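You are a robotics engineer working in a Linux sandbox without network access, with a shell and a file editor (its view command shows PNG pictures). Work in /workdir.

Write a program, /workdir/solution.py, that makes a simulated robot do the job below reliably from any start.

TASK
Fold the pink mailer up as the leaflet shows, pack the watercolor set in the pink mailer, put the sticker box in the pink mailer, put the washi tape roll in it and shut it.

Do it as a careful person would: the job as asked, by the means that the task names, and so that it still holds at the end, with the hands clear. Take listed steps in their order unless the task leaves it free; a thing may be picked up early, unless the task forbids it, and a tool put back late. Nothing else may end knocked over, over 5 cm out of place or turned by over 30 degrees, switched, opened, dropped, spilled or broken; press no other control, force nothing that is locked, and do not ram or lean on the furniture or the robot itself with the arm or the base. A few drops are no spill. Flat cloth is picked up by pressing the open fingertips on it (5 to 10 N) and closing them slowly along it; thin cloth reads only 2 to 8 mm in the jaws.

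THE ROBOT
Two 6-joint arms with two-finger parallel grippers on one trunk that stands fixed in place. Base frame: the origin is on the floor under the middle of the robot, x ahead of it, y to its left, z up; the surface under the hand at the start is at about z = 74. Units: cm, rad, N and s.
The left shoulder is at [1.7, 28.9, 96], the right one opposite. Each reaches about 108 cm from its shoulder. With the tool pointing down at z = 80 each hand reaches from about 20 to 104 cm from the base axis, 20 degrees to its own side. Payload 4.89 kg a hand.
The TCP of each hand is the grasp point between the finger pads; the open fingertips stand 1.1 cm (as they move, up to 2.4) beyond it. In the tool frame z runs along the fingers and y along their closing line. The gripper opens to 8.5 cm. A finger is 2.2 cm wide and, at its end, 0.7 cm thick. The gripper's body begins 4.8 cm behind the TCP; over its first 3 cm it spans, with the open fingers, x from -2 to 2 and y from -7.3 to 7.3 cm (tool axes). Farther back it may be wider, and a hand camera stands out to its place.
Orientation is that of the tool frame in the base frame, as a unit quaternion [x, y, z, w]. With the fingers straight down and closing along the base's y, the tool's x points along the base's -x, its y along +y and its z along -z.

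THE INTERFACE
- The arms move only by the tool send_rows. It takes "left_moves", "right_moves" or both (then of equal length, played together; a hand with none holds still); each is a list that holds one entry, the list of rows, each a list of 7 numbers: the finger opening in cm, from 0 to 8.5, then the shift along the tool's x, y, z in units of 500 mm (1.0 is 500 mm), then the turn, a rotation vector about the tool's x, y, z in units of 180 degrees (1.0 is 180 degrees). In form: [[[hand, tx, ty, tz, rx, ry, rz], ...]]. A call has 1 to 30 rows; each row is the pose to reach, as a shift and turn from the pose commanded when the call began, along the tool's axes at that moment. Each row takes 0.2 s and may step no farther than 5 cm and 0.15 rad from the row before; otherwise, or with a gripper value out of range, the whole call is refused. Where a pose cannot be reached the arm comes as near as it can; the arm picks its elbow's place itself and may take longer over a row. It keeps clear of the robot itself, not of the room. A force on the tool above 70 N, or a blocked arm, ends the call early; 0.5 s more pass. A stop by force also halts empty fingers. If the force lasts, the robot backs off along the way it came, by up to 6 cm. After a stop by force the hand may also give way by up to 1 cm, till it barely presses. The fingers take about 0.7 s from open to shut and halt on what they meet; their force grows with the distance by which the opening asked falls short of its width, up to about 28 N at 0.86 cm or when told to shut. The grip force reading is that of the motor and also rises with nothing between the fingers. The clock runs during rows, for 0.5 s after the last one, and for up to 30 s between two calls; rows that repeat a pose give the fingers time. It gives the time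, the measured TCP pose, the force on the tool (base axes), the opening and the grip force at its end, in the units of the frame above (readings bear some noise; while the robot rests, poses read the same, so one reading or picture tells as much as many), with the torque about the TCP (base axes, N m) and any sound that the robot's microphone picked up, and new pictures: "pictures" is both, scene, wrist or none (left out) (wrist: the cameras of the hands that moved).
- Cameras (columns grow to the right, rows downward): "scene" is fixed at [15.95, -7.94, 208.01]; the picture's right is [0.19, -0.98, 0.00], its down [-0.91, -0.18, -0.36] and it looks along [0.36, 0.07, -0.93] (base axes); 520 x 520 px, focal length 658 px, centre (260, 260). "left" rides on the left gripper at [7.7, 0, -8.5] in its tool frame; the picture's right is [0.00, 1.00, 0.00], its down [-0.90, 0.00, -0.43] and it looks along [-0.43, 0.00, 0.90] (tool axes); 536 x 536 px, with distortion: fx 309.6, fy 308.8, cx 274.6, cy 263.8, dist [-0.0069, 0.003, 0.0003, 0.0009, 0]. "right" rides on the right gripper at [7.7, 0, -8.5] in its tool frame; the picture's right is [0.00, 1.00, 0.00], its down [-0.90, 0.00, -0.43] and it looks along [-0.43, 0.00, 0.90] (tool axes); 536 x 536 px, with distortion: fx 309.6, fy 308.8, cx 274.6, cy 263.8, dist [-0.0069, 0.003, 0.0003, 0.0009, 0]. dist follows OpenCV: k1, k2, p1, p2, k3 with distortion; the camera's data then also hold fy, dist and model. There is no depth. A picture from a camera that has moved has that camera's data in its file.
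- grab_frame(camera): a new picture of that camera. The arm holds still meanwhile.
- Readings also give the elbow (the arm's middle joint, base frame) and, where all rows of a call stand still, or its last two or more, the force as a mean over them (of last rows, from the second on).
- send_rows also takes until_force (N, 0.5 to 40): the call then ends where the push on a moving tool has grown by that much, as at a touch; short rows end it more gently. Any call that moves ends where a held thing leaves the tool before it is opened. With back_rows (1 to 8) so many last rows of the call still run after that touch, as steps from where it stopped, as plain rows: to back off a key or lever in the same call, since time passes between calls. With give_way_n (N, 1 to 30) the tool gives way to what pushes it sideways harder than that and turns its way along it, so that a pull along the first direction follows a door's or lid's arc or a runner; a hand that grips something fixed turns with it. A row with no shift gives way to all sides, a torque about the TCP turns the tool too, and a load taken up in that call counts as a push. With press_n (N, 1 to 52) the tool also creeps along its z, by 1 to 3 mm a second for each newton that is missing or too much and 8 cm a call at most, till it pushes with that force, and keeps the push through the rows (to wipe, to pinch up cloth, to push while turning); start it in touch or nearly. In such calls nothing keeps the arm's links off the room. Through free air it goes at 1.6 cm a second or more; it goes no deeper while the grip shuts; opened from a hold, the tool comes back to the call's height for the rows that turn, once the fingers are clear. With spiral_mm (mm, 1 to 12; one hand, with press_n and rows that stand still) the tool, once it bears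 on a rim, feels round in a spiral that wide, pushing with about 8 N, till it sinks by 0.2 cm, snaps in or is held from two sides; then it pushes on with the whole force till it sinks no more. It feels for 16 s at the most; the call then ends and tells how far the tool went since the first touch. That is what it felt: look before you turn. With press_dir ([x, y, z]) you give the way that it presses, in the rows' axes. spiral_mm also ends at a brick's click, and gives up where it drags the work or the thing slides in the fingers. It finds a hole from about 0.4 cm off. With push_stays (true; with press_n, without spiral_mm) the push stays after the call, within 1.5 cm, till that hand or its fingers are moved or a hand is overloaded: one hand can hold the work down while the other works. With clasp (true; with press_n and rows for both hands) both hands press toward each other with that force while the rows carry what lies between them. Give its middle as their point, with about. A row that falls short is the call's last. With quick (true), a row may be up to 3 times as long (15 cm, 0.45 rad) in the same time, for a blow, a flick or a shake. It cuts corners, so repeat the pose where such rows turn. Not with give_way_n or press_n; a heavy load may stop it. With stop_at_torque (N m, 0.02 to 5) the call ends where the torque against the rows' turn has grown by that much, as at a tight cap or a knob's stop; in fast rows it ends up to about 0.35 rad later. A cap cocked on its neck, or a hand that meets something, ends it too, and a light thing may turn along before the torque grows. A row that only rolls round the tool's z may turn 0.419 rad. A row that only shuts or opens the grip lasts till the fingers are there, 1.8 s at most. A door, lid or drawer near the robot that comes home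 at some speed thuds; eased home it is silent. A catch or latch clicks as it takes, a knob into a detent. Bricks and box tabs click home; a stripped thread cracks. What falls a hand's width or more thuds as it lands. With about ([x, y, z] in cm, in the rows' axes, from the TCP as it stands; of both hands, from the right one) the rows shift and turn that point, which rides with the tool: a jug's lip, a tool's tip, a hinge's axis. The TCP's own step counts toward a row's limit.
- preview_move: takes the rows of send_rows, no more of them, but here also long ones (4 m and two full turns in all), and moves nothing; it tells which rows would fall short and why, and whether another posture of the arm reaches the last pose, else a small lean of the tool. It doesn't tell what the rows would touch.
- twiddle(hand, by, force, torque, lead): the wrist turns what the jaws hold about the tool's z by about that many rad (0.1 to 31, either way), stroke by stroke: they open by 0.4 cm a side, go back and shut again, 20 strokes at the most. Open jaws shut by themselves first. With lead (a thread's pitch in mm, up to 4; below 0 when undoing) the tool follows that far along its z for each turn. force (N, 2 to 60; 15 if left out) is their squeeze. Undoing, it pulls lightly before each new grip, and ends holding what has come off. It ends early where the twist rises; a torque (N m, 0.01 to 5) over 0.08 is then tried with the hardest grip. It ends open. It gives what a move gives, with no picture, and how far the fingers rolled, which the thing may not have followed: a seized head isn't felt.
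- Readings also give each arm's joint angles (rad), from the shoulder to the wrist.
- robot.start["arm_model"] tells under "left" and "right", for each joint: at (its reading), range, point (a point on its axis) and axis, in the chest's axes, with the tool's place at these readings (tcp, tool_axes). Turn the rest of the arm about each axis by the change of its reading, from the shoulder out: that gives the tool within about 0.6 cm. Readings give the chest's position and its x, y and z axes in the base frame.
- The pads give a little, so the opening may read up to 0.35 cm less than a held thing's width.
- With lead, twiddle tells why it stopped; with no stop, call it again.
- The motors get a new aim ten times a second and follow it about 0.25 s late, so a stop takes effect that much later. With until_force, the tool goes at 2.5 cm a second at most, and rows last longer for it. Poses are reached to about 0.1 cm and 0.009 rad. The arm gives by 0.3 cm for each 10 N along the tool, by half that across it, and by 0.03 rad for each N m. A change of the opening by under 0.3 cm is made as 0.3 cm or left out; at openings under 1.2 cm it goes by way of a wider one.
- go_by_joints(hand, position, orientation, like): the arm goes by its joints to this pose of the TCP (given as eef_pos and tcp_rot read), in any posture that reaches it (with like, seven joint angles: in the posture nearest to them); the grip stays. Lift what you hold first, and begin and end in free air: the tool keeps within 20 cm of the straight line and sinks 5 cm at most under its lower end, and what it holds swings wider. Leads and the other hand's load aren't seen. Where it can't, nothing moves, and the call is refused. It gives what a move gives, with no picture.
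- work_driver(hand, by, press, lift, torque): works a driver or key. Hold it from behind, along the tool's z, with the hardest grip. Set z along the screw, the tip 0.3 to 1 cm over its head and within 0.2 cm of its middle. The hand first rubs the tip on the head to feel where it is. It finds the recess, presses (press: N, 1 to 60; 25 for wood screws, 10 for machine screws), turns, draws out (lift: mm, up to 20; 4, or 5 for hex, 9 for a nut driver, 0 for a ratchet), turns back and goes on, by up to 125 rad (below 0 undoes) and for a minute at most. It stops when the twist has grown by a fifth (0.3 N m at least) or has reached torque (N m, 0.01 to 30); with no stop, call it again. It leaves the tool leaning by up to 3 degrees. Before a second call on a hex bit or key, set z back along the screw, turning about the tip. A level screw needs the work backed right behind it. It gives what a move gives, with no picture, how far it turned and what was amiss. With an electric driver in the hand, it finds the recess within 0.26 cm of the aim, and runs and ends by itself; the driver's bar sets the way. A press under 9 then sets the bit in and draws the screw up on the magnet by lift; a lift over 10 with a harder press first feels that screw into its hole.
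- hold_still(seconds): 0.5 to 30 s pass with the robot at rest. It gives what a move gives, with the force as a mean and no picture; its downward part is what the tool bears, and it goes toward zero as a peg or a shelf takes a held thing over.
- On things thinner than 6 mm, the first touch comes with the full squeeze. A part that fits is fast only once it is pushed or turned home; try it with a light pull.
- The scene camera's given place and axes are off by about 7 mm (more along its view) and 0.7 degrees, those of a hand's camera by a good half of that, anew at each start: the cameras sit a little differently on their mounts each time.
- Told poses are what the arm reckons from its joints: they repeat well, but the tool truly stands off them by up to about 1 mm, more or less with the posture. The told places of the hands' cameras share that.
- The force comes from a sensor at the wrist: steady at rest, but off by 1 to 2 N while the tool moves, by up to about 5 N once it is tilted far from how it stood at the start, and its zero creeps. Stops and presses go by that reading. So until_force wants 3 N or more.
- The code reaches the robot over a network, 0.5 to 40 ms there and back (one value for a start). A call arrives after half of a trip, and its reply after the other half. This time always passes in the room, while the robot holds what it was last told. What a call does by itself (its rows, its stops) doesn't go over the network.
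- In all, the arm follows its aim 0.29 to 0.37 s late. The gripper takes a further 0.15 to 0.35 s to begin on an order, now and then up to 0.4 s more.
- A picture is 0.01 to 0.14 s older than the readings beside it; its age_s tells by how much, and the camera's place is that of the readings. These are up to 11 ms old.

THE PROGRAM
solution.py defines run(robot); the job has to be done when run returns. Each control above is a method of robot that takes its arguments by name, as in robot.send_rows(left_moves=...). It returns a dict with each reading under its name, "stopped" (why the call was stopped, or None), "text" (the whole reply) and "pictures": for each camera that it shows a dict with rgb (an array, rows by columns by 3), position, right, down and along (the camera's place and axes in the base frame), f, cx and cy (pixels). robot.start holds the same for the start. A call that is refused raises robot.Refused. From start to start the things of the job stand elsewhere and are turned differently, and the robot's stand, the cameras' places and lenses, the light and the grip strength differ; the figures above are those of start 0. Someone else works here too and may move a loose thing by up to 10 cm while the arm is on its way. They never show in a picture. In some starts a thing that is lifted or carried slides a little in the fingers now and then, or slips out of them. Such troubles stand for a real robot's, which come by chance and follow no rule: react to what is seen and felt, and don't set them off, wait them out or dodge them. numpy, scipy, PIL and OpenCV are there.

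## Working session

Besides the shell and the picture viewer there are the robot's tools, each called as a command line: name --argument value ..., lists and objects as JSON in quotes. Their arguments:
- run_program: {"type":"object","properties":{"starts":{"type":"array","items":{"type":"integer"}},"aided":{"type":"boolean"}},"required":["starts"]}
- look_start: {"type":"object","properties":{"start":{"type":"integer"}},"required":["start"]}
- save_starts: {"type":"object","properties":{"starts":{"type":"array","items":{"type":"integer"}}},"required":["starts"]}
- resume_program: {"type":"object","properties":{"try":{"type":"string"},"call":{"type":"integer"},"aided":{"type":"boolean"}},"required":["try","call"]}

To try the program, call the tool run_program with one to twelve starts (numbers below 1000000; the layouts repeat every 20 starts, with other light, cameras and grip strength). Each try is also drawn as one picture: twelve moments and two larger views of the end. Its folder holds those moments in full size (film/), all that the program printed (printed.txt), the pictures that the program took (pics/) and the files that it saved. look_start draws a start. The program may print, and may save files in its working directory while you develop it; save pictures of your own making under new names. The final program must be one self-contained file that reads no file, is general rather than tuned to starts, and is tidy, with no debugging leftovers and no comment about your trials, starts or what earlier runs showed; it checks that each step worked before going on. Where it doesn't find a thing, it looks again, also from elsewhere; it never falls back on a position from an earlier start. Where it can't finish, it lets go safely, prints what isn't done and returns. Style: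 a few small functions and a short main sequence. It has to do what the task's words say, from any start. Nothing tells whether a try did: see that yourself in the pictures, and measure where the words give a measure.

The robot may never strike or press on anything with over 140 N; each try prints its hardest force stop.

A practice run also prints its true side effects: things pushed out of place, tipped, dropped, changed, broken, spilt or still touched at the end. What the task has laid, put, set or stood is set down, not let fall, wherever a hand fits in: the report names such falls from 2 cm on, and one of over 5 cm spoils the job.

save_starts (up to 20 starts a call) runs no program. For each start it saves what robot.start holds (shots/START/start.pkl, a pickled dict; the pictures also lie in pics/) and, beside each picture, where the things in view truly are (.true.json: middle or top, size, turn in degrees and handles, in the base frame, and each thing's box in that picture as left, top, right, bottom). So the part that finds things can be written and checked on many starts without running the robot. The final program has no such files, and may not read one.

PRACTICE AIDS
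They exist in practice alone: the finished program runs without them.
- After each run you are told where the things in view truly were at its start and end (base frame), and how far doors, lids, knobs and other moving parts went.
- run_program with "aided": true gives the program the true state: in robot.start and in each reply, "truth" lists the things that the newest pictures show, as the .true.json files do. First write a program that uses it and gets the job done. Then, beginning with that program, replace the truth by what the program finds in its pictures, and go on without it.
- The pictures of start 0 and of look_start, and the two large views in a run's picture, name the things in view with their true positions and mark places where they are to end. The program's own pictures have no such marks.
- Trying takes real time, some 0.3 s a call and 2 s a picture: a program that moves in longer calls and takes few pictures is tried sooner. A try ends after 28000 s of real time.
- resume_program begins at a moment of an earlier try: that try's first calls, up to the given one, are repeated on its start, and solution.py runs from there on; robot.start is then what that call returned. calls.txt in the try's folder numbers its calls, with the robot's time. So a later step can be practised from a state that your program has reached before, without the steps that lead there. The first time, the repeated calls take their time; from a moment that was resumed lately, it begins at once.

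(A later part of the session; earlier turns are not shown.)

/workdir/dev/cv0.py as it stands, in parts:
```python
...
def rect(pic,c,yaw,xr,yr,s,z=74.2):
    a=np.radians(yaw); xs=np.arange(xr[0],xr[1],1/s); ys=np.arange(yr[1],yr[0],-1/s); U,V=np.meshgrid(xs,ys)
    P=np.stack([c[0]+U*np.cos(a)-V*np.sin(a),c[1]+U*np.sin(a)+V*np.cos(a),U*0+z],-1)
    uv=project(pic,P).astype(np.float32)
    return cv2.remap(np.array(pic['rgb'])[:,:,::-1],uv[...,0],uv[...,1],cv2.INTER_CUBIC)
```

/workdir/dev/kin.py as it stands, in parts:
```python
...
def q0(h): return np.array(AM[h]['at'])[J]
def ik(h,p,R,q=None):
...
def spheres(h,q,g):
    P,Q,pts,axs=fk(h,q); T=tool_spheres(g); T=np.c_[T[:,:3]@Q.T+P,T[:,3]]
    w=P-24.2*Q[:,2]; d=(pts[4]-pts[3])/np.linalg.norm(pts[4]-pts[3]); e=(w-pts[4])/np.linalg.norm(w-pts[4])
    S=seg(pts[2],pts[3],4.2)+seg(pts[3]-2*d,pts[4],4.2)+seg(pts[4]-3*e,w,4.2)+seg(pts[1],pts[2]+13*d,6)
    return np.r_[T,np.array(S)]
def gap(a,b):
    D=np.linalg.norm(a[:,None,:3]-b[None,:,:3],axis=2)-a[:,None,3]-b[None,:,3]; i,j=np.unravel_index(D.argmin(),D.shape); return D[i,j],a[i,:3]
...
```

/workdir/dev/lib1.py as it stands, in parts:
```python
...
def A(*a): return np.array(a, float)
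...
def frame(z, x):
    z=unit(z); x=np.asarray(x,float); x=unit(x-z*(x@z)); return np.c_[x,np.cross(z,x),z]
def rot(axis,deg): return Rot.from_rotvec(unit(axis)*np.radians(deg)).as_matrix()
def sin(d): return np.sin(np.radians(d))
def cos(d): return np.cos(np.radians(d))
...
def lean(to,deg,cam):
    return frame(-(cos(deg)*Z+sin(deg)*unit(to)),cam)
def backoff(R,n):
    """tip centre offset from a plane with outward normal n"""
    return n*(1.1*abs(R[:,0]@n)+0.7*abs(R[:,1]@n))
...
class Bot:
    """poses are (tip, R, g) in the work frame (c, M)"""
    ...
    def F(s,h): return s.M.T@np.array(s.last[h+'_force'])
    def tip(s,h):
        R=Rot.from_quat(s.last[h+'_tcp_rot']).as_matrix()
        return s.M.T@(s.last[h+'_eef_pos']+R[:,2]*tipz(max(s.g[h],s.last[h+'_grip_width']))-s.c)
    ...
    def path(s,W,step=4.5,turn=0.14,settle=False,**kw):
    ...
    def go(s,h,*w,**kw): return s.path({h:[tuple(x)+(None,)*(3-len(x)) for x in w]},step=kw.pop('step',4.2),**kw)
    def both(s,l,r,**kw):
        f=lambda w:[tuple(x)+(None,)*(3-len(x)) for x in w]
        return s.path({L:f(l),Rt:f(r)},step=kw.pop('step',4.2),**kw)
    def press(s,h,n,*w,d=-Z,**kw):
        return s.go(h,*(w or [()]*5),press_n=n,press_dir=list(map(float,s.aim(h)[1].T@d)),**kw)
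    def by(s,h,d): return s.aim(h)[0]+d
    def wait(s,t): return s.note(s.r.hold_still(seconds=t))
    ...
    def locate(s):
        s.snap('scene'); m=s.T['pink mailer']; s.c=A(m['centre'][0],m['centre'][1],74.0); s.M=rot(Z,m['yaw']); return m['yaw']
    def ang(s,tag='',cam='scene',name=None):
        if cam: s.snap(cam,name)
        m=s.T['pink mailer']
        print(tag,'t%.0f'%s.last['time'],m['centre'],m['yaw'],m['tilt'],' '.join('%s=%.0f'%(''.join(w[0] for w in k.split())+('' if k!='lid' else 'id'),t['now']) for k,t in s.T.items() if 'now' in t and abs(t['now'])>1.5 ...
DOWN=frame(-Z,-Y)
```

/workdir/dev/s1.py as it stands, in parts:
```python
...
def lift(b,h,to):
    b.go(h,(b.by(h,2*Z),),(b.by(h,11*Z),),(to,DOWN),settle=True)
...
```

```bash
cd /workdir
cd dev; cat dry.py | head -80; cat > s2.py <<'E'
H=A(0,5.75,6.6)
def E_(a): return A(0,cos(a),sin(a))
PHI=80
def clamp(b,s):
    h=Rt if s>0 else L; R=frame(-E_(PHI),X*s); P=lambda d: H+d*E_(PHI)+2.5*s*X
    b.go(h,(A(14*s,4,26),R,7),(P(20),),(P(11.1),)); b.go(h,(P(10.3),None,0),(),(),(),step=0.3); b.ang(f'clamp {b.F(h)} {b.last[h+"_grip_width"]}',h,f'clamp{s}')
def unclamp(b,s):
    h=Rt if s>0 else L; P=lambda d: H+d*E_(PHI)+2.5*s*X
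    b.go(h,(P(11),None,4),(),(),(P(20),),(A(20*s,6,26),))
def wing(b,s):
    h=Rt if s>0 else L; o=X*s; E=E_(PHI); N=E_(PHI+90)
    R=frame(-(sin(50)*o+cos(50)*E+0.17*N),N)
    P=lambda a,r=3.8: H+6.2*E+7.69*o+r*(cos(a)*o+sin(a)*N)+backoff(R,sin(a)*o-cos(a)*N)
    b.go(h,(P(0)+7*o+7*E,R,0),(P(0)+7*o-2.5*N,),(P(0)-2.5*N,))
    b.go(h,*[(P(a),) for a in np.linspace(0,90,7)],step=1.2); b.ang(f'w90 {b.F(L)} {b.F(Rt)}',h,f'w90{s}')
    b.go(h,*[(P(a),) for a in np.linspace(100,155,5)],step=1.2); b.ang(f'w155 {b.F(L)} {b.F(Rt)}',h,f'w155{s}')
    b.wait(4)
    b.go(h,*[(P(a,4.2),) for a in np.linspace(140,70,4)],(P(70)+6*o+2*E,)); b.ang('wing done')
def steady(b):
    R=lean(-X,25,-X)
    b.go(L,(A(-12,-1,12),R,0),(A(-9.45,-1,7.2),)); b.press(L,15,push_stays=True); b.ang(f'steady {b.tip(L)} {b.F(L)}',L)
def flap(b):
    P=lambda f,t,d=1.6: (H+11*E_(f)+d*E_(f+t)+2.5*X,frame(-E_(f+t),X))
    b.go(Rt,(None,None,1.5),(),(P(PHI,0)[0],),(None,None,0.7),(),(),step=1)
    b.go(Rt,*[P(f,t) for f,t in zip(np.linspace(PHI,55,6),np.linspace(0,70,6))]); b.ang(f'f70 {b.F(Rt)}',Rt,'f70')
    b.go(Rt,*[P(f,t) for f,t in zip(np.linspace(55,45,5),np.linspace(70,128,5))]); b.ang(f'f128 {b.F(Rt)}',Rt,'f128')
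    b.wait(8)
    b.go(Rt,*[P(f,t) for f,t in zip(np.linspace(45,65,4),np.linspace(128,70,4))],(None,None,3),(),P(65,70,9)); b.ang('flap done')
def shut(b):
    g=4.3
    P=lambda a,r,p: (H+r*E_(a)+g/2*E_(p-90)+2*X,frame(-E_(p),X),g)
    b.go(Rt,P(75,21,80),P(55,19,70),P(55,12.3,70))
    for n,w in (('a110',[(a,12.3,p) for a,p in zip(np.linspace(55,110,6),np.linspace(70,85,6))]),('a140',[(120,12.3,88),(130,12.3,92),(140,12.2,96)]),('a166',[(150,11.4,105),(158,10.7,113),(166,10.2,120)]),('a176',[(171,10.2,120),(176,10.2,120)])):
        b.go(Rt,*[P(*x) for x in w],step=1.5); b.ang(f'{n} {b.F(Rt)}',Rt,n)
    o=b.go(Rt,(A(2,-3.5,7.3),frame(-Z,X),5),step=0.6); b.ang(f'low {b.F(Rt)} {o.get("heard")}',Rt,'low')
    b.go(Rt,(A(2,-3.5,13),),(None,None,0),(),(),()); b.ang('free',name='free')
    b.go(Rt,(A(2,-3.8,7.5),),step=1); o=b.press(Rt,15,*[()]*8); b.ang(f'home {b.tip(Rt)} {b.F(Rt)} {o.get("heard")}',Rt,'home')
    b.both([(b.by(L,A(-3,0,8)),),(A(-25,-5,20),)],[(b.by(Rt,A(0,0,8)),),(A(25,-5,20),)],settle=True); b.ang('end')
def drag(b,x):
    lift(b,L,A(-20,0,18))
    b.go(Rt,(A(8.5,0,4.5),DOWN,3)); b.go(Rt,(None,None,0),(),(),()); b.go(Rt,(A(8.5,x-b.c[0],4.5),),step=2); b.go(Rt,(None,None,3),(),(),(b.by(Rt,10*Z),),(A(22,8,18),)); b.locate(); b.ang('dragged',None)
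def run(robot):
    b=Bot(robot); b.locate(); b.g[L]=0; drag(b,54)
    clamp(b,-1); wing(b,1); unclamp(b,-1); b.locate(); clamp(b,1); wing(b,-1); steady(b); flap(b); shut(b); b.wait(30); b.ang('later')
E
./mk lib1.py s1.py s2.py; python3 dry.py 38,55 'run(robot)' lib1.py s1.py s2.py 2>&1 | tail -40
```

```text
"""kinematic dry run: python3 dry.py edge 'code using b' files..."""
import sys,traceback,numpy as np,kin,pickle
from scipy.spatial.transform import Rotation as Rot
class Fake:
    class Refused(Exception): pass
    def __init__(s,edge,y0=0):
        s.q={h:kin.q0(h) for h in('left','right')}; s.g={h:8.5 for h in s.q}; s.t=0; s.edge=edge; s.m=[edge+2.65,y0,74.1]; s.yaw=-90
        s.cmd={h:kin.fk(h,s.q[h])[:2] for h in s.q}; s.start=s.reply(); s.calls=0; s.lim=dict(arm=1.0,own=2.5,beam=1.0,joint=0.1,table=0.3)
    def reply(s):
        o={'stopped':None,'text':'','time':s.t,'pictures':{c:{'rgb':np.zeros((4,4,3),np.uint8)} for c in('scene','left','right')},'truth':[{'name':'pink mailer','centre':s.m,'yaw':s.yaw,'tilt':0}]}
        for h in s.q:
            o[h+'_eef_pos']=s.cmd[h][0].copy(); o[h+'_tcp_rot']=Rot.from_matrix(s.cmd[h][1]).as_quat(); o[h+'_force']=np.zeros(3); o[h+'_grip_width']=s.g[h]; o[h+'_mean force']=np.zeros(3)
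        return o
    def grab_frame(s,camera): return s.reply()
    def hold_still(s,seconds): s.t+=seconds; return s.reply()
    def send_rows(s,**k):
        s.calls+=1; hs=[h for h in s.q if h+'_moves' in k]; c0=dict(s.cmd); n=len(k[hs[0]+'_moves'][0]); worst={}
        def w(key,v,i,info=''):
            if v<s.lim[key.split()[0]] and (key not in worst or v<worst[key][0]): worst[key]=(round(float(v),2),i,info)
        for i in range(n):
            for h in hs:
                r=k[h+'_moves'][0][i]; p=c0[h][0]+c0[h][1]@np.array(r[1:4])*50; R=c0[h][1]@Rot.from_rotvec(np.array(r[4:])*np.pi).as_matrix()
                if np.linalg.norm(p-s.cmd[h][0])>5 or Rot.from_matrix(R.T@s.cmd[h][1]).magnitude()>0.15: worst['STEP '+h]=(i,)
                q,ok,mg=kin.ik(h,p,R,s.q[h])
                if np.abs(q-s.q[h]).max()>0.5: worst['JUMP '+h]=(i,np.round(q-s.q[h],1))
                s.q[h]=q; s.cmd[h]=(p,R); s.g[h]=r[0]
                if not ok: worst['UNREACH '+h]=(i,)
                w('joint '+h,mg,i,np.round(q,1)); g,W,pts=kin.body_gap(h,q,r[0]); w('own '+h,g,i)
                w('beam '+h,np.min(np.hypot(np.maximum(W[:,0]-15,0),np.maximum(W[:,2]-80,0))-W[:,3]),i)
                V=W[W[:,3]>0.9]; w('table '+h,np.min(np.hypot(np.maximum(s.edge-V[:,0],0),np.maximum(V[:,2]-74,0))-V[:,3]),i)
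            d,pt=kin.gap(*[kin.spheres(h,s.q[h],s.g[h]) for h in s.q]); w('arm',d,i,np.round([-(pt[1]-s.m[1]),pt[0]-s.m[0],pt[2]-74]))
        s.t+=n*0.2+0.5
        if worst:
            fr=[f'{f.name}:{f.lineno}' for f in traceback.extract_stack() if f.filename=='prog' and f.name not in('path','go','both','press')]
            print('>'.join(fr),f'n={n}',worst)
        return s.reply()
if __name__=='__main__':
    src=''.join(open(f).read() for f in sys.argv[3:]); G={}; exec(compile(src,'prog','exec'),G)
    G['print']=lambda *a,**k:None; G['Bot'].snap=lambda s,c,n=None:None
    for e in sys.argv[1].split(','):
        r=Fake(float(e)); G['robot']=r; G['b']=G['Bot'](r); G['b'].locate(); print('edge',e); exec(sys.argv[2],G); print('time %.0f calls %d'%(r.t,r.calls))
edge 38
time 125 calls 34
edge 55
run:200>shut:188 n=11 {'UNREACH right': (8,)}
time 123 calls 34
```

```bash
cd /workdir/dev; sed -i 's/b.go(Rt,P(75,21,80),P(55,19,70),P(55,12.3,70))/b.go(Rt,P(90,21,100),P(65,18,95),P(55,12.3,88))/; s/np.linspace(70,85,6))\])/np.linspace(88,85,6))])/' s2.py; ./mk lib1.py s1.py s2.py; python3 dry.py 51.35,60.35 'run(robot)' lib1.py s1.py s2.py 2>&1 | tail -40
```

```text
edge 51.35
time 123 calls 34
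edge 60.35
time 124 calls 34
```

resume_program --try "034_start4" --call 140 --aided true

```text
start 4: the program ran to its end; ended at 374 s after 62 calls; force stops 0; side effects: none; picture: runs/035_start4/film.png
truly, at the start (base frame, cm): pink mailer middle [57.0, -1.8, 74.1], turned -63.0 degrees; watercolor set middle [68.1, 25.9, 74.8], turned -90.0 degrees; pink mailer inside top [57.3, -1.6, 74.3], turned -63.0 degrees; sticker box middle [48.5, -35.1, 74.8], turned 113.0 degrees; washi tape roll middle [47.4, -25.3, 74.8], turned 26.0 degrees; yellow painting t-shirt middle [64.7, -58.0, 76.2], its own corners (two of the hem, then the upper outer ends) [[59.6, -60.3, 74.3], [65.1, -57.4, 74.2], [67.9, -64.2, 74.1], [60.3, -46.5, 74.1]], the middle of its top edge [69.2, -54.5, 74.2], 22% lying open; pink mailer left back ear middle [59.8, 12.0, 74.1], turned to 0.0 degrees (shut 90.0, open 0.0); pink mailer left wall top middle [49.9, 12.2, 74.1], turned to 0.0 degrees (shut 90.0, open 0.0); pink mailer left outer wall middle [51.5, 9.0, 74.1], turned to -0.0 degrees (shut 90.0, open 0.0); pink mailer left inner wall middle [48.3, 15.4, 74.1], turned to 0.0 degrees (shut 90.0, open 0.0); pink mailer left lid wing middle [68.1, 15.2, 74.1], turned to 0.0 degrees (shut 90.0, open 0.0); pink mailer back wall middle [64.9, 2.3, 74.1], turned to -0.0 degrees (shut 90.0, open 0.0); pink mailer lid middle [72.7, 6.2, 74.1], turned to -0.0 degrees (shut 90.0, open 0.0); pink mailer left front ear middle [44.2, 4.1, 74.1], turned to -0.0 degrees (shut 90.0, open 0.0); pink mailer right inner wall middle [65.7, -18.9, 74.1], turned to 0.0 degrees (shut 90.0, open 0.0); pink mailer tuck flap middle [80.2, 10.0, 74.1], turned to -0.0 degrees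 (shut 90.0, open 0.0)
truly, at the end (base frame, cm): pink mailer middle [54.5, 0.7, 74.1], turned -87.0 degrees; watercolor set middle [68.1, 25.9, 74.8], turned -90.0 degrees; sticker box middle [48.5, -35.1, 74.8], turned 113.0 degrees; washi tape roll middle [46.7, -25.8, 74.8], turned 37.0 degrees; pink mailer right wall top middle [54.9, -7.8, 80.7], turned to 89.2 degrees (shut 90.0, open 0.0); pink mailer left wall top middle [54.1, 9.2, 80.7], turned to 90.1 degrees (shut 90.0, open 0.0); pink mailer right front ear middle [51.8, -8.0, 77.3], turned to 89.5 degrees (shut 90.0, open 0.0); pink mailer right outer wall middle [54.9, -8.1, 77.4], turned to 89.6 degrees (shut 90.0, open 0.0); pink mailer right lid wing middle [55.0, -7.0, 78.0], turned to 89.1 degrees (shut 90.0, open 0.0); pink mailer right inner wall middle [54.9, -7.4, 77.5], turned to 90.2 degrees (shut 90.0, open 0.0); pink mailer left outer wall middle [54.1, 9.6, 77.4], turned to 89.6 degrees (shut 90.0, open 0.0); pink mailer left lid wing middle [54.3, 8.4, 78.0], turned to 89.7 degrees (shut 90.0, open 0.0); pink mailer left inner wall middle [54.1, 8.8, 77.5], turned to 89.3 degrees (shut 90.0, open 0.0); pink mailer right back ear middle [58.0, -7.6, 77.2], turned to 89.5 degrees (shut 90.0, open 0.0); cup lid middle [48.0, 44.0, 75.1], turned 90.0 degrees; pink mailer lid middle [54.5, 0.7, 80.4], turned to 91.5 degrees (shut 90.0, open 0.0)
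truly, parts that move: pink mailer left back ear turns from 90 (shut) to 0 (open) degrees: 0 at the start, 0 to 89.6 on the way, 89.6 at the end; pink mailer left wall top turns from 90 (shut) to 0 (open) degrees: 0 at the start, 0 to 90.2 on the way, 90.1 at the end; pink mailer left outer wall turns from 90 (shut) to 0 (open) degrees: -0 at the start, -0 to 89.9 on the way, 89.6 at the end; pink mailer left inner wall turns from 90 (shut) to 0 (open) degrees: 0 at the start, 0 to 89.3 on the way, 89.3 at the end; pink mailer left lid wing turns from 90 (shut) to 0 (open) degrees: 0 at the start, -0.1 to 155.7 on the way, 89.7 at the end; pink mailer back wall turns from 90 (shut) to 0 (open) degrees: -0 at the start, -0 to 91.2 on the way, 91.2 at the end; pink mailer lid turns from 90 (shut) to 0 (open) degrees: -0 at the start, -37.9 to 91.5 on the way, 91.5 at the end; pink mailer left front ear turns from 90 (shut) to 0 (open) degrees: -0 at the start, -0 to 89.5 on the way, 89.5 at the end
ow=90 fw=89 lwt=90 bw=90 rwt=89 rlw=88 riw=90 rfe=90 row=90 lid=-12 llw=88 lbe=90 rbe=90 lfe=90
w155 [-3.1 -0.8  0.9] [0.3 0.8 0.2] t291 [54.4, 0.7, 74.2] -87.0 0 liw=89 low=90 fw=89 lwt=90 bw=90 rwt=89 rlw=88 riw=90 rfe=90 row=90 lid=-11 llw=156 lbe=90 rbe=90 lfe=90
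wing done t298 [54.4, 0.8, 74.2] -87.0 0 liw=89 low=90 fw=89 lwt=90 bw=90 rwt=89 rlw=88 riw=90 rfe=90 row=90 lid=-11 llw=90 lbe=90 rbe=90 lfe=90
steady [-9.5 -0.9  6.4] [-1.8 -2.6 12.9] t303 [54.4, 0.8, 74.2] -87.0 0 liw=89 low=90 fw=89 lwt=90 bw=90 rwt=89 rlw=88 riw=90 rfe=90 row=90 lid=-11 llw=90 lbe=90 rbe=90 lfe=90
f70 [ 1.7 -1.1  4.5] t309 [54.4, 0.8, 74.1] -87.0 0 liw=89 low=90 fw=90 lwt=90 bw=88 rwt=89 rlw=88 riw=90 rfe=90 row=90 lid=-27 llw=90 tf=57 lbe=90 rbe=90 lfe=90
f128 [-0.5  2.3 14.7] t312 [54.4, 0.7, 74.1] -87.0 0 liw=89 low=90 fw=90 lwt=90 bw=90 rwt=89 rlw=88 riw=90 rfe=90 row=90 lid=-37 llw=90 tf=119 lbe=90 rbe=90 lfe=90
flap done t323 [54.4, 0.7, 74.1] -87.0 0 liw=89 low=90 fw=90 lwt=90 bw=90 rwt=89 rlw=88 riw=90 rfe=90 row=90 lid=-19 llw=90 tf=63 lbe=90 rbe=90 lfe=90
a110 [-1.1  0.7  0.7] t329 [54.5, 0.7, 74.1] -87.0 0 liw=89 low=90 fw=90 lwt=90 bw=91 rwt=89 rlw=88 riw=90 rfe=90 row=90 lid=6 llw=90 tf=73 lbe=90 rbe=90 lfe=90
a140 [-1.5  0.8  2.4] t331 [54.5, 0.7, 74.1] -87.0 0 liw=89 low=90 fw=90 lwt=90 bw=91 rwt=89 rlw=88 riw=90 rfe=90 row=90 lid=30 llw=90 tf=82 lbe=90 rbe=90 lfe=90
a166 [ 1.  -2.6  2.8] t332 [54.5, 0.7, 74.1] -87.0 0 liw=89 low=90 fw=90 lwt=90 bw=91 rwt=89 rlw=88 riw=90 rfe=90 row=90 lid=52 llw=90 tf=113 lbe=90 rbe=90 lfe=90
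a176 [ 0.1 -3.   3.9] t333 [54.5, 0.7, 74.1] -87.0 0 liw=89 low=90 fw=90 lwt=90 bw=91 rwt=89 rlw=89 riw=90 rfe=90 row=90 lid=65 llw=90 tf=111 lbe=90 rbe=90 lfe=90
low [-0.6  0.3  3.2] None t335 [54.5, 0.7, 74.1] -87.0 0 liw=89 low=90 fw=90 lwt=90 bw=91 rwt=89 rlw=89 riw=90 rfe=90 row=90 lid=84 llw=90 tf=96 lbe=90 rbe=90 lfe=90
free t337 [54.5, 0.7, 74.1] -87.0 0 liw=89 low=90 fw=90 lwt=90 bw=91 rwt=89 rlw=89 riw=90 rfe=90 row=90 lid=84 llw=90 tf=96 lbe=90 rbe=90 lfe=90
home [ 2.1 -3.8  6.4] [ 1.6 -1.7 14.5] None t341 [54.5, 0.7, 74.1] -87.0 0 liw=89 low=90 fw=89 lwt=90 bw=91 rwt=89 rlw=89 riw=90 rfe=90 row=90 lid=92 llw=90 tf=88 lbe=90 rbe=90 lfe=90
end t344 [54.5, 0.7, 74.1] -87.0 0 liw=89 low=90 fw=89 lwt=90 bw=91 rwt=89 rlw=89 riw=90 rfe=90 row=90 lid=92 llw=90 tf=88 lbe=90 rbe=90 lfe=90
later t374 [54.5, 0.7, 74.1] -87.0 0 liw=89 low=90 fw=89 lwt=90 bw=91 rwt=89 rlw=89 riw=90 rfe=90 row=90 lid=92 llw=90 tf=88 lbe=90 rbe=90 lfe=90
```

View /workdir/runs/035_start4/film.png

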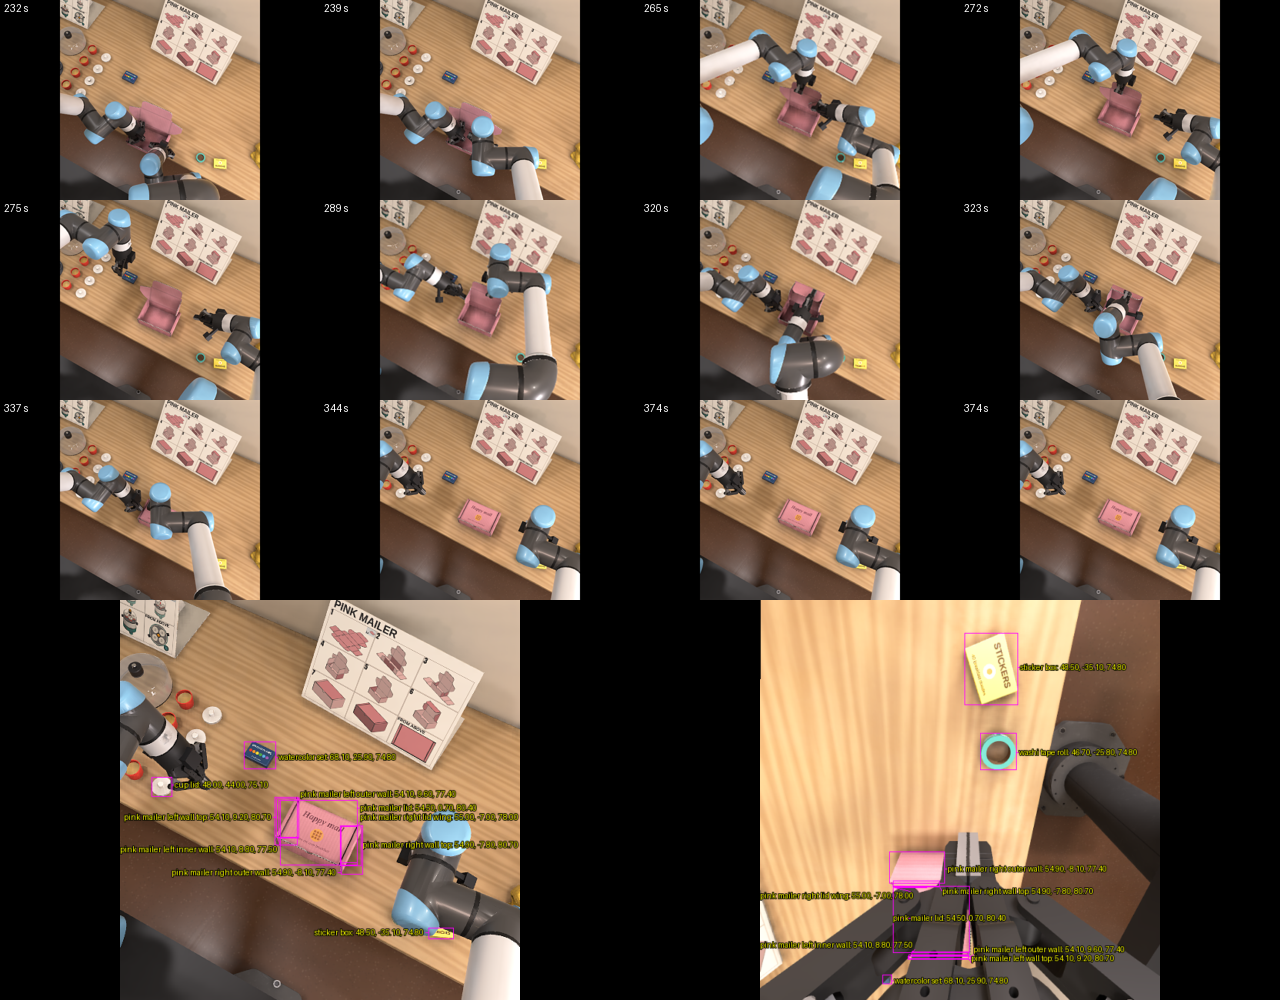

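```bash
cd /workdir; cut -c1-200 runs/035_start4/printed.txt | head -9 | sed 's/l[a-z]*w=[89][0-9]//g'
```

```text
dragged t250 [53.9, 0.7, 74.1] -87.0 0   fw=89 lwt=90 bw=89 rwt=89 riw=90 rfe=90 row=90 lid=-14
clamp [-0.6  0.9  0.5] 0.32 t258 [53.9, 0.7, 74.2] -87.0 1   fw=89 lwt=90 bw=90 rwt=89 riw=90 rfe=90 row=90 lid=-12 tf=2
w90 [-1.5  0.2  0.7] [1.5 0.9 0.2] t264 [53.9, 0.8, 74.2] -87.0 0   fw=89 lwt=90 bw=90 rwt=89 r riw=90 rfe=90 row=90 lid=-12 lbe=90
w155 [-1.4  2.3  0.3] [ 1.5 -0.5  0.8] t265 [54.1, 0.8, 74.2] -87.0 0   fw=89 lwt=90 bw=90 rwt=89 rlw=153 riw=90 rfe=90 row=90 lid=-11 lbe=90
wing done t272 [54.1, 0.7, 74.2] -87.0 0   fw=89 lwt=90 bw=90 rwt=89 r riw=90 rfe=90 row=90 lid=-11 lbe=90
clamp [-0.4 -0.8  0.7] 0.32 t282 [54.3, 0.8, 74.2] -87.0 0   fw=89 lwt=90 bw=90 rwt=89 r riw=90 rfe=90 row=90 lid=-12 tf=2 lbe=90 rbe=90
w90 [-3.1  0.6  0.3] [ 0.8 -0.6  0.1] t289 [54.2, 0.7, 74.2] -87.0 0   fw=89 lwt=90 bw=90 rwt=89 r riw=90 rfe=90 row=90 lid=-12  lbe=90 rbe=90 lfe=90
w155 [-3.1 -0.8  0.9] [0.3 0.8 0.2] t291 [54.4, 0.7, 74.2] -87.0 0   fw=89 lwt=90 bw=90 rwt=89 r riw=90 rfe=90 row=90 lid=-11 llw=156 lbe=90 rbe=90 lfe=90
wing done t298 [54.4, 0.8, 74.2] -87.0 0   fw=89 lwt=90 bw=90 rwt=89 r riw=90 rfe=90 row=90 lid=-11  lbe=90 rbe=90 lfe=90
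```

```bash
cd /workdir; cat dev/cv0.py; python3 - <<'E'
import json,glob,pickle
for i in range(20):
    st=pickle.load(open(f'shots/{i}/start.pkl','rb'))
    T={}
    for f in glob.glob(f'shots/{i}/pics/*.true.json'):
        for t in json.load(open(f))['things']: T[t['name']]=t
    s=lambda k:('(%.0f,%.0f,%.0f)'%(T[k]['centre'][0],T[k]['centre'][1],T[k].get('yaw',0)) if k in T else '-')
    print(i,'M',s('pink mailer'),T['pink mailer']['centre'][2],'wc',s('watercolor set'),'st',s('sticker box'),'wa',s('washi tape roll'),'cam',[round(v) for v in st['pictures']['scene']['position']],'L',[round(v) for v in st['left_eef_pos']],'R',[round(v) for v in st['right_eef_pos']],[round(v,1) for v in st['chest position']])
E
```

```text
import numpy as np,cv2,pickle
def project(pic,P):
    d=np.asarray(P,float)-pic['position']; z=d@pic['along']; x=d@pic['right']/z; y=d@pic['down']/z
    if 'dist' in pic:
        k1,k2,p1,p2,k3=pic['dist']; r=x*x+y*y; k=1+k1*r+k2*r*r+k3*r**3
        x,y=x*k+2*p1*x*y+p2*(r+2*x*x),y*k+p1*(r+2*y*y)+2*p2*x*y
    return np.stack([pic['cx']+pic['f']*x,pic['cy']+pic.get('fy',pic['f'])*y],-1)
def rect(pic,c,yaw,xr,yr,s,z=74.2):
    a=np.radians(yaw); xs=np.arange(xr[0],xr[1],1/s); ys=np.arange(yr[1],yr[0],-1/s); U,V=np.meshgrid(xs,ys)
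    P=np.stack([c[0]+U*np.cos(a)-V*np.sin(a),c[1]+U*np.sin(a)+V*np.cos(a),U*0+z],-1)
    uv=project(pic,P).astype(np.float32)
    return cv2.remap(np.array(pic['rgb'])[:,:,::-1],uv[...,0],uv[...,1],cv2.INTER_CUBIC)
0 M (56,-13,-38) 74.1 wc (58,28,-145) st (56,-39,-89) wa (82,-33,149) cam [16, -8, 208] L [64, 9, 100] R [53, -33, 99] [-0.0, 0.0, 96.0]
1 M (78,-8,65) 74.1 wc (70,30,27) st (57,-19,172) wa (69,-36,78) cam [54, 1, 180] L [61, 18, 103] R [60, -41, 106] [0.0, 0.0, 96.0]
2 M (70,-4,-70) 74.1 wc (76,19,21) st (71,-43,48) wa (63,-29,109) cam [54, -3, 175] L [54, 15, 102] R [55, -32, 105] [-0.0, 0.0, 96.0]
3 M (60,6,-14) 74.1 wc (45,29,177) st (45,-18,157) wa (62,-18,-7) cam [38, -4, 180] L [59, 24, 99] R [69, -30, 106] [-0.0, -0.0, 96.0]
4 M (57,-2,-63) 74.1 wc (68,26,-90) st (48,-35,113) wa (47,-25,26) cam [15, -20, 207] L [58, 16, 103] R [65, -43, 98] [0.0, 0.0, 96.0]
5 M (67,3,-161) 74.1 wc (57,22,165) st (57,-30,173) wa (69,-36,133) cam [36, -1, 177] L [69, 25, 97] R [55, -33, 107] [-0.0, -0.0, 96.0]
6 M (59,-11,134) 74.1 wc (70,12,26) st (80,-39,-121) wa (50,-51,-149) cam [44, -28, 181] L [62, 10, 105] R [51, -35, 100] [0.0, 0.0, 96.0]
7 M (54,-11,-94) 74.1 wc (49,30,-142) st (61,-37,72) wa (71,-36,-158) cam [24, 6, 178] L [64, 16, 102] R [59, -46, 102] [-0.0, 0.0, 96.0]
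8 M (74,0,-109) 74.1 wc (73,34,46) st (90,-26,166) wa (77,-24,180) cam [61, 3, 178] L [54, 16, 98] R [68, -37, 101] [0.0, 0.0, 96.0]
9 M (69,-8,-105) 74.1 wc (71,20,-17) st (75,-45,-168) wa (64,-48,-145) cam [56, -28, 179] L [56, 7, 108] R [54, -36, 100] [0.0, 0.0, 96.0]
10 M (64,3,-81) 74.1 wc (59,29,79) st (84,-24,-35) wa (77,-35,-128) cam [44, -12, 180] L [54, 16, 105] R [63, -37, 100] [0.0, 0.0, 96.0]
11 M (58,6,-98) 74.1 wc (72,31,167) st (58,-38,55) wa (64,-22,-62) cam [52, -10, 176] L [61, 19, 99] R [61, -35, 98] [-0.0, -0.0, 96.0]
12 M (68,-5,5) 74.1 wc (73,35,57) st (74,-25,-167) wa (59,-32,-127) cam [34, -5, 174] L [63, 25, 104] R [72, -32, 99] [-0.0, -0.0, 96.0]
13 M (64,-3,-78) 74.1 wc (63,32,-86) st (56,-24,81) wa (82,-21,-40) cam [9, 103, 204] L [57, 26, 107] R [56, -34, 101] [0.0, -0.0, 96.0]
14 M (56,7,-59) 74.1 wc (59,33,-99) st (68,-27,34) wa (50,-19,92) cam [35, 15, 175] L [66, 36, 102] R [69, -23, 98] [0.0, 0.0, 96.0]
15 M (62,-9,61) 74.1 wc (57,21,-118) st (75,-34,-120) wa (56,-37,115) cam [35, -7, 174] L [54, 13, 107] R [48, -39, 101] [0.0, 0.0, 96.0]
16 M (60,-11,-73) 74.1 wc (55,22,0) st (62,-46,129) wa (76,-34,-2) cam [31, -6, 216] L [54, 13, 103] R [57, -37, 99] [-0.0, -0.0, 96.0]
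17 M (58,3,-40) 74.1 wc (56,35,-8) st (51,-25,105) wa (60,-26,-161) cam [27, -7, 175] L [63, 24, 98] R [67, -34, 101] [0.0, 0.0, 96.0]
18 M (63,8,-61) 74.1 wc (67,33,-179) st (67,-24,63) wa (57,-34,125) cam [42, -4, 178] L [64, 32, 102] R [65, -30, 107] [0.0, -0.0, 96.0]
19 M (49,-9,-88) 74.1 wc (47,24,-11) st (50,-38,-24) wa (68,-37,-51) cam [28, -22, 179] L [56, 3, 104] R [52, -37, 102] [0.0, 0.0, 96.0]
```

```bash
cd /workdir; cat > dev/top.py <<'E'
import sys; sys.path.insert(0,'/workdir/dev')
from cv0 import *
ims=[]
for i in range(20):
    st=pickle.load(open(f'/workdir/shots/{i}/start.pkl','rb'))
    im=rect(st['pictures']['scene'],(0,0),-90,(-70,70),(25,120),2.8,74)
    for x in range(40,120,20): cv2.line(im,(0,int((120-x)*2.8)),(8,int((120-x)*2.8)),(0,255,0),1)
    for y in (-40,-20,0,20,40): cv2.line(im,(int((70-y)*2.8),im.shape[0]-8),(int((70-y)*2.8),im.shape[0]),(0,255,0),1)
    cv2.putText(im,str(i),(10,18),0,0.6,(0,255,0),2); ims.append(im)
cv2.imwrite('/workdir/v/top.png',np.vstack([np.hstack(ims[k:k+4]) for k in range(0,20,4)]))
E
python3 dev/top.py
```

```text
(no output)
```

View /workdir/v/top.png

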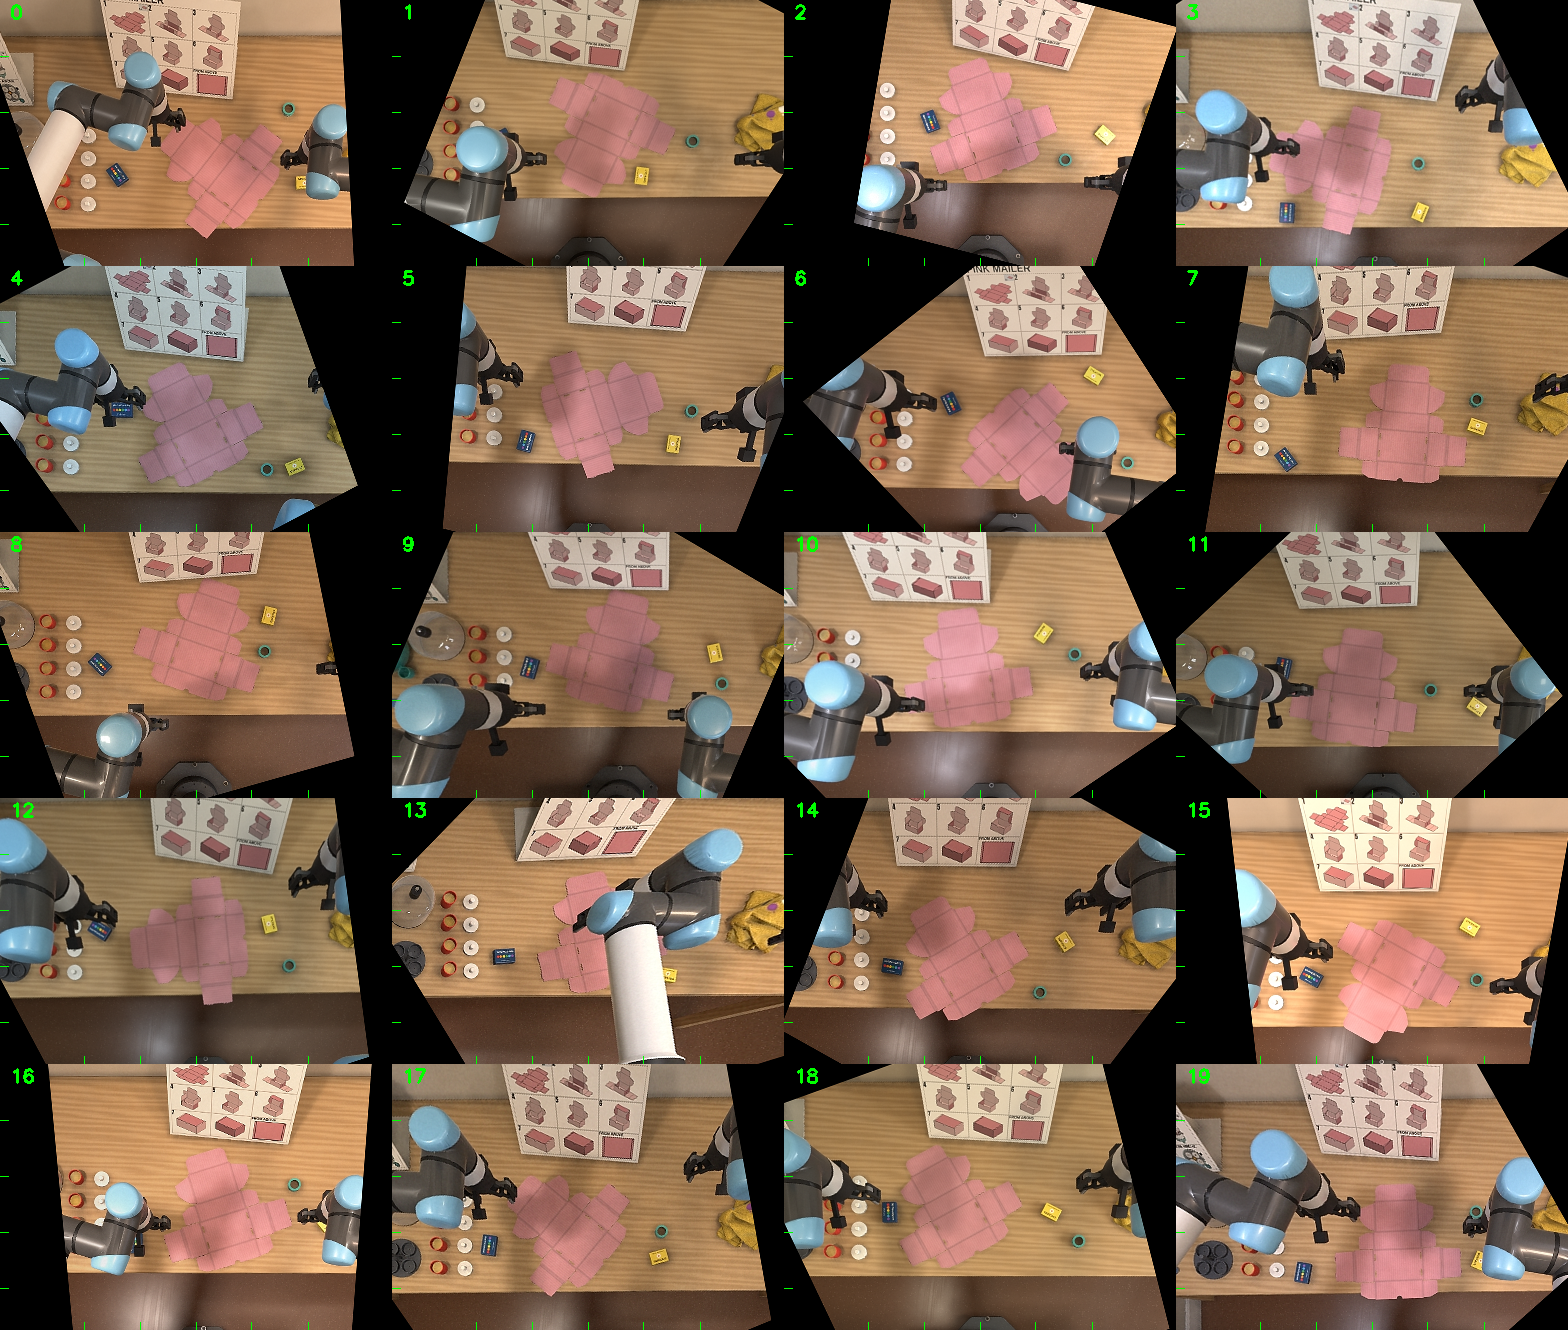

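```bash
cd /workdir/dev; cat kin.py; cat > t1.py <<'E'
import kin,numpy as np
exec(open('lib1.py').read())
for cx,cy in((57.5,0),(57.5,-6),(64,5),(74.5,0),(80,-5)):
  for sg in(1,-1):
    q={h:kin.q0(h) for h in(L,Rt)}; out=[]
    for d in range(0,sg*111,sg*10):
        M=rot(Z,-90+d); ok=True; m=9
        for h,s in((L,-1),(Rt,1)):
            p=A(cx,cy,76.4)+M@A(11.7*s,7.95,0); q[h],o,mg=kin.ik(h,p,M@DOWN,q[h]); ok&=o; m=min(m,mg)
        g,pt=kin.gap(*[kin.spheres(h,q[h],0) for h in q]); out.append('%d:%.0f%s'%(d,g,'' if ok and m>0.05 else '!'))
    print(cx,cy,' '.join(out))
E
python3 t1.py
```

```text
import numpy as np, pickle
from scipy.spatial.transform import Rotation as Rot
_s=pickle.load(open('/workdir/shots/4/start.pkl','rb')); AM=_s['arm_model']; CH=np.array([0,0,96.0])
J=[0,1,3,4,5,6]
def fk(h,q):
    m=AM[h]; R=np.eye(3); t=CH.copy(); pts=[]; axs=[]
    for k,j in enumerate(J):
        p=np.array(m['point'][j]); a=np.array(m['axis'][j]); a=a/np.linalg.norm(a)
        pts.append(R@p+t); axs.append(R@a)
        r=Rot.from_rotvec(a*(q[k]-m['at'][j])).as_matrix()
        t=t+R@(p-r@p); R=R@r
    return R@np.array(m['tcp'])+t, R@np.array(m['tool_axes']).T, np.array(pts), np.array(axs)
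def q0(h): return np.array(AM[h]['at'])[J]
def ik(h,p,R,q=None):
    q=q0(h) if q is None else q.copy()
    for it in range(400):
        P,Q,pts,axs=fk(h,q); e=np.r_[(p-P)/30,Rot.from_matrix(R@Q.T).as_rotvec()]
        n=np.linalg.norm(e)
        if n<1e-4: break
        if n>0.1: e*=0.1/n
        Jm=np.r_[np.cross(axs,P-pts).T/30,axs.T]
        q=q+Jm.T@np.linalg.solve(Jm@Jm.T+1e-4*np.eye(6),e)
    rg=np.array(AM[h]['range'])[J]
    return q,n<1e-3,np.min(np.r_[q-rg[:,0],rg[:,1]-q])
def seg(a,b,r,n=None):
    n=n or max(2,int(np.linalg.norm(b-a)/(r*0.6))+1); return [np.r_[a+(b-a)*t,r] for t in np.linspace(0,1,n)]
def tool_spheres(g):
    A=lambda *a:np.array(a,float); S=[]; tz=np.interp(g,[0,4,6,8.5],[2.4,2.2,1.85,1.1])
    for s in(-1,1):
        for x in(-.55,.55): S+=seg(A(x,s*(g/2+.45),tz-.5),A(x,s*(g/2+.65),tz-3.8),.55)
        w=6.2+1.1*g/8.5
        for x in(-1,1):
            S+=seg(A(x,s*(g/2+1.3),tz-4.8),A(x,s*(w-1),-6.5+3*g/8.5),1.0); S+=seg(A(x,s*(w-1),-6.5+3*g/8.5),A(x,s*(w-1.5),-8.5),1.0)
    for y in(-2,0,2): S+=seg(A(0,y,-6.8),A(0,y,-10),2)
    S+=seg(A(0,0,-12),A(0,0,-28),4)
    S+=[np.r_[8.5,0,-10.2,2.1]]+seg(A(4,0,-12.5),A(8,0,-12),1.0)+[np.r_[-4,0,-10.5,2.3]]
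    return np.array(S)
def spheres(h,q,g):
    P,Q,pts,axs=fk(h,q); T=tool_spheres(g); T=np.c_[T[:,:3]@Q.T+P,T[:,3]]
    w=P-24.2*Q[:,2]; d=(pts[4]-pts[3])/np.linalg.norm(pts[4]-pts[3]); e=(w-pts[4])/np.linalg.norm(w-pts[4])
    S=seg(pts[2],pts[3],4.2)+seg(pts[3]-2*d,pts[4],4.2)+seg(pts[4]-3*e,w,4.2)+seg(pts[1],pts[2]+13*d,6)
    return np.r_[T,np.array(S)]
def gap(a,b):
    D=np.linalg.norm(a[:,None,:3]-b[None,:,:3],axis=2)-a[:,None,3]-b[None,:,3]; i,j=np.unravel_index(D.argmin(),D.shape); return D[i,j],a[i,:3]
def body_gap(h,q,g=0):
    P,Q,pts,axs=fk(h,q); T=tool_spheres(g); T=np.c_[T[:,:3]@Q.T+P,T[:,3]]
    w=P-24.2*Q[:,2]; d=(pts[4]-pts[3])/np.linalg.norm(pts[4]-pts[3]); e=(w-pts[4])/np.linalg.norm(w-pts[4])
    W=np.r_[T,np.array(seg(pts[3]-2*d,pts[4],4.2)+seg(pts[4]-3*e,w,4.2))]
    own=np.array(seg(pts[1],pts[2]+13*d,5.5)+seg(pts[0],pts[1]+2*d,6)+seg(pts[0]-[0,0,14],pts[0],6.5))
    return gap(W,own)[0], W, pts
57.5 0 0:11 10:11 20:11 30:11 40:11 50:11 60:10 70:9 80:7 90:5 100:4 110:3
57.5 0 0:11 -10:11 -20:11 -30:11 -40:11 -50:11 -60:10 -70:9 -80:7 -90:5 -100:4 -110:3
57.5 -6 0:11 10:11 20:11 30:11 40:11 50:11 60:9 70:8 80:6 90:4 100:3 110:2
57.5 -6 0:11 -10:11 -20:11 -30:11 -40:11 -50:11 -60:11 -70:9 -80:8 -90:6 -100:4 -110:3
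64 5 0:11 10:11 20:11 30:11 40:11 50:11 60:11 70:9 80:7 90:5 100:4 110:3
64 5 0:11 -10:11 -20:11 -30:11 -40:11 -50:11 -60:9 -70:7 -80:6 -90:4 -100:3 -110:2
74.5 0 0:11 10:11 20:11 30:11 40:11 50:11 60:9! 70:7! 80:0! 90:3! 100:1! 110:1!
74.5 0 0:11 -10:11 -20:11 -30:11 -40:11 -50:11 -60:9! -70:7! -80:5! -90:1! -100:-2! -110:-1!
80 -5 0:11 10:11 20:11 30:11 40:11! 50:7! 60:17! 70:35! 80:3! 90:-4! 100:3! 110:-4!
80 -5 0:11 -10:11 -20:11! -30:35! -40:11! -50:9! -60:7! -70:6! -80:-1! -90:9! -100:5! -110:-5!
```

```bash
cd /workdir/dev; cat > t1.py <<'E'
import kin,numpy as np
exec(open('lib1.py').read())
for h,ys in((L,(-20,0,15,30)),(Rt,(20,0,-15,-30))):
  for ln in(0,10,20):
    out=[]
    for y in ys:
        q=kin.q0(h); x=70
        while True:
            R=lean(-X,ln,-X); q2,o,mg=kin.ik(h,A(x,y,74)-2.4*R[:,2],R,q)
            if not o: break
            q=q2; x+=0.5
        out.append('y%d x%.1f r%.1f'%(y,x,np.hypot(x-1.7,abs(y-(28.9 if h==L else -28.9)))))
    print(h,ln,out)
print(np.array(kin.AM['left']['point']),np.array(kin.AM['left']['range']),np.array(kin.AM['right']['range']))
E
python3 t1.py
```

```text
left 0 ['y-20 x75.0 r88.1', 'y0 x89.0 r92.0', 'y15 x95.0 r94.3', 'y30 x98.0 r96.3']
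left 10 ['y-20 x79.5 r91.9', 'y0 x93.5 r96.2', 'y15 x99.5 r98.8', 'y30 x102.5 r100.8']
left 20 ['y-20 x83.5 r95.3', 'y0 x97.5 r100.1', 'y15 x103.5 r102.7', 'y30 x106.5 r104.8']
right 0 ['y20 x75.0 r88.1', 'y0 x89.0 r92.0', 'y-15 x95.0 r94.3', 'y-30 x98.0 r96.3']
right 10 ['y20 x79.5 r91.9', 'y0 x93.5 r96.2', 'y-15 x99.5 r98.8', 'y-30 x102.5 r100.8']
right 20 ['y20 x83.5 r95.3', 'y0 x97.5 r100.1', 'y-15 x103.5 r102.7', 'y-30 x106.5 r104.8']
[[ 6.  42.   0. ]
 [ 2.8 28.6  0. ]
 [ 2.8 28.6  0. ]
 [14.7 39.2 41.5]
 [51.4 30.6 30.9]
 [48.4 18.2 30.9]
 [58.2 15.9 20.9]] [[-3.   3. ]
 [-1.7  2. ]
 [ 0.   0. ]
 [ 0.   2.9]
 [-1.2  4.8]
 [-3.   3. ]
 [-3.1  3.1]] [[-3.   3. ]
 [-1.7  2. ]
 [ 0.   0. ]
 [ 0.   2.9]
 [-1.2  4.8]
 [-3.   3. ]
 [-3.1  3.1]]
```

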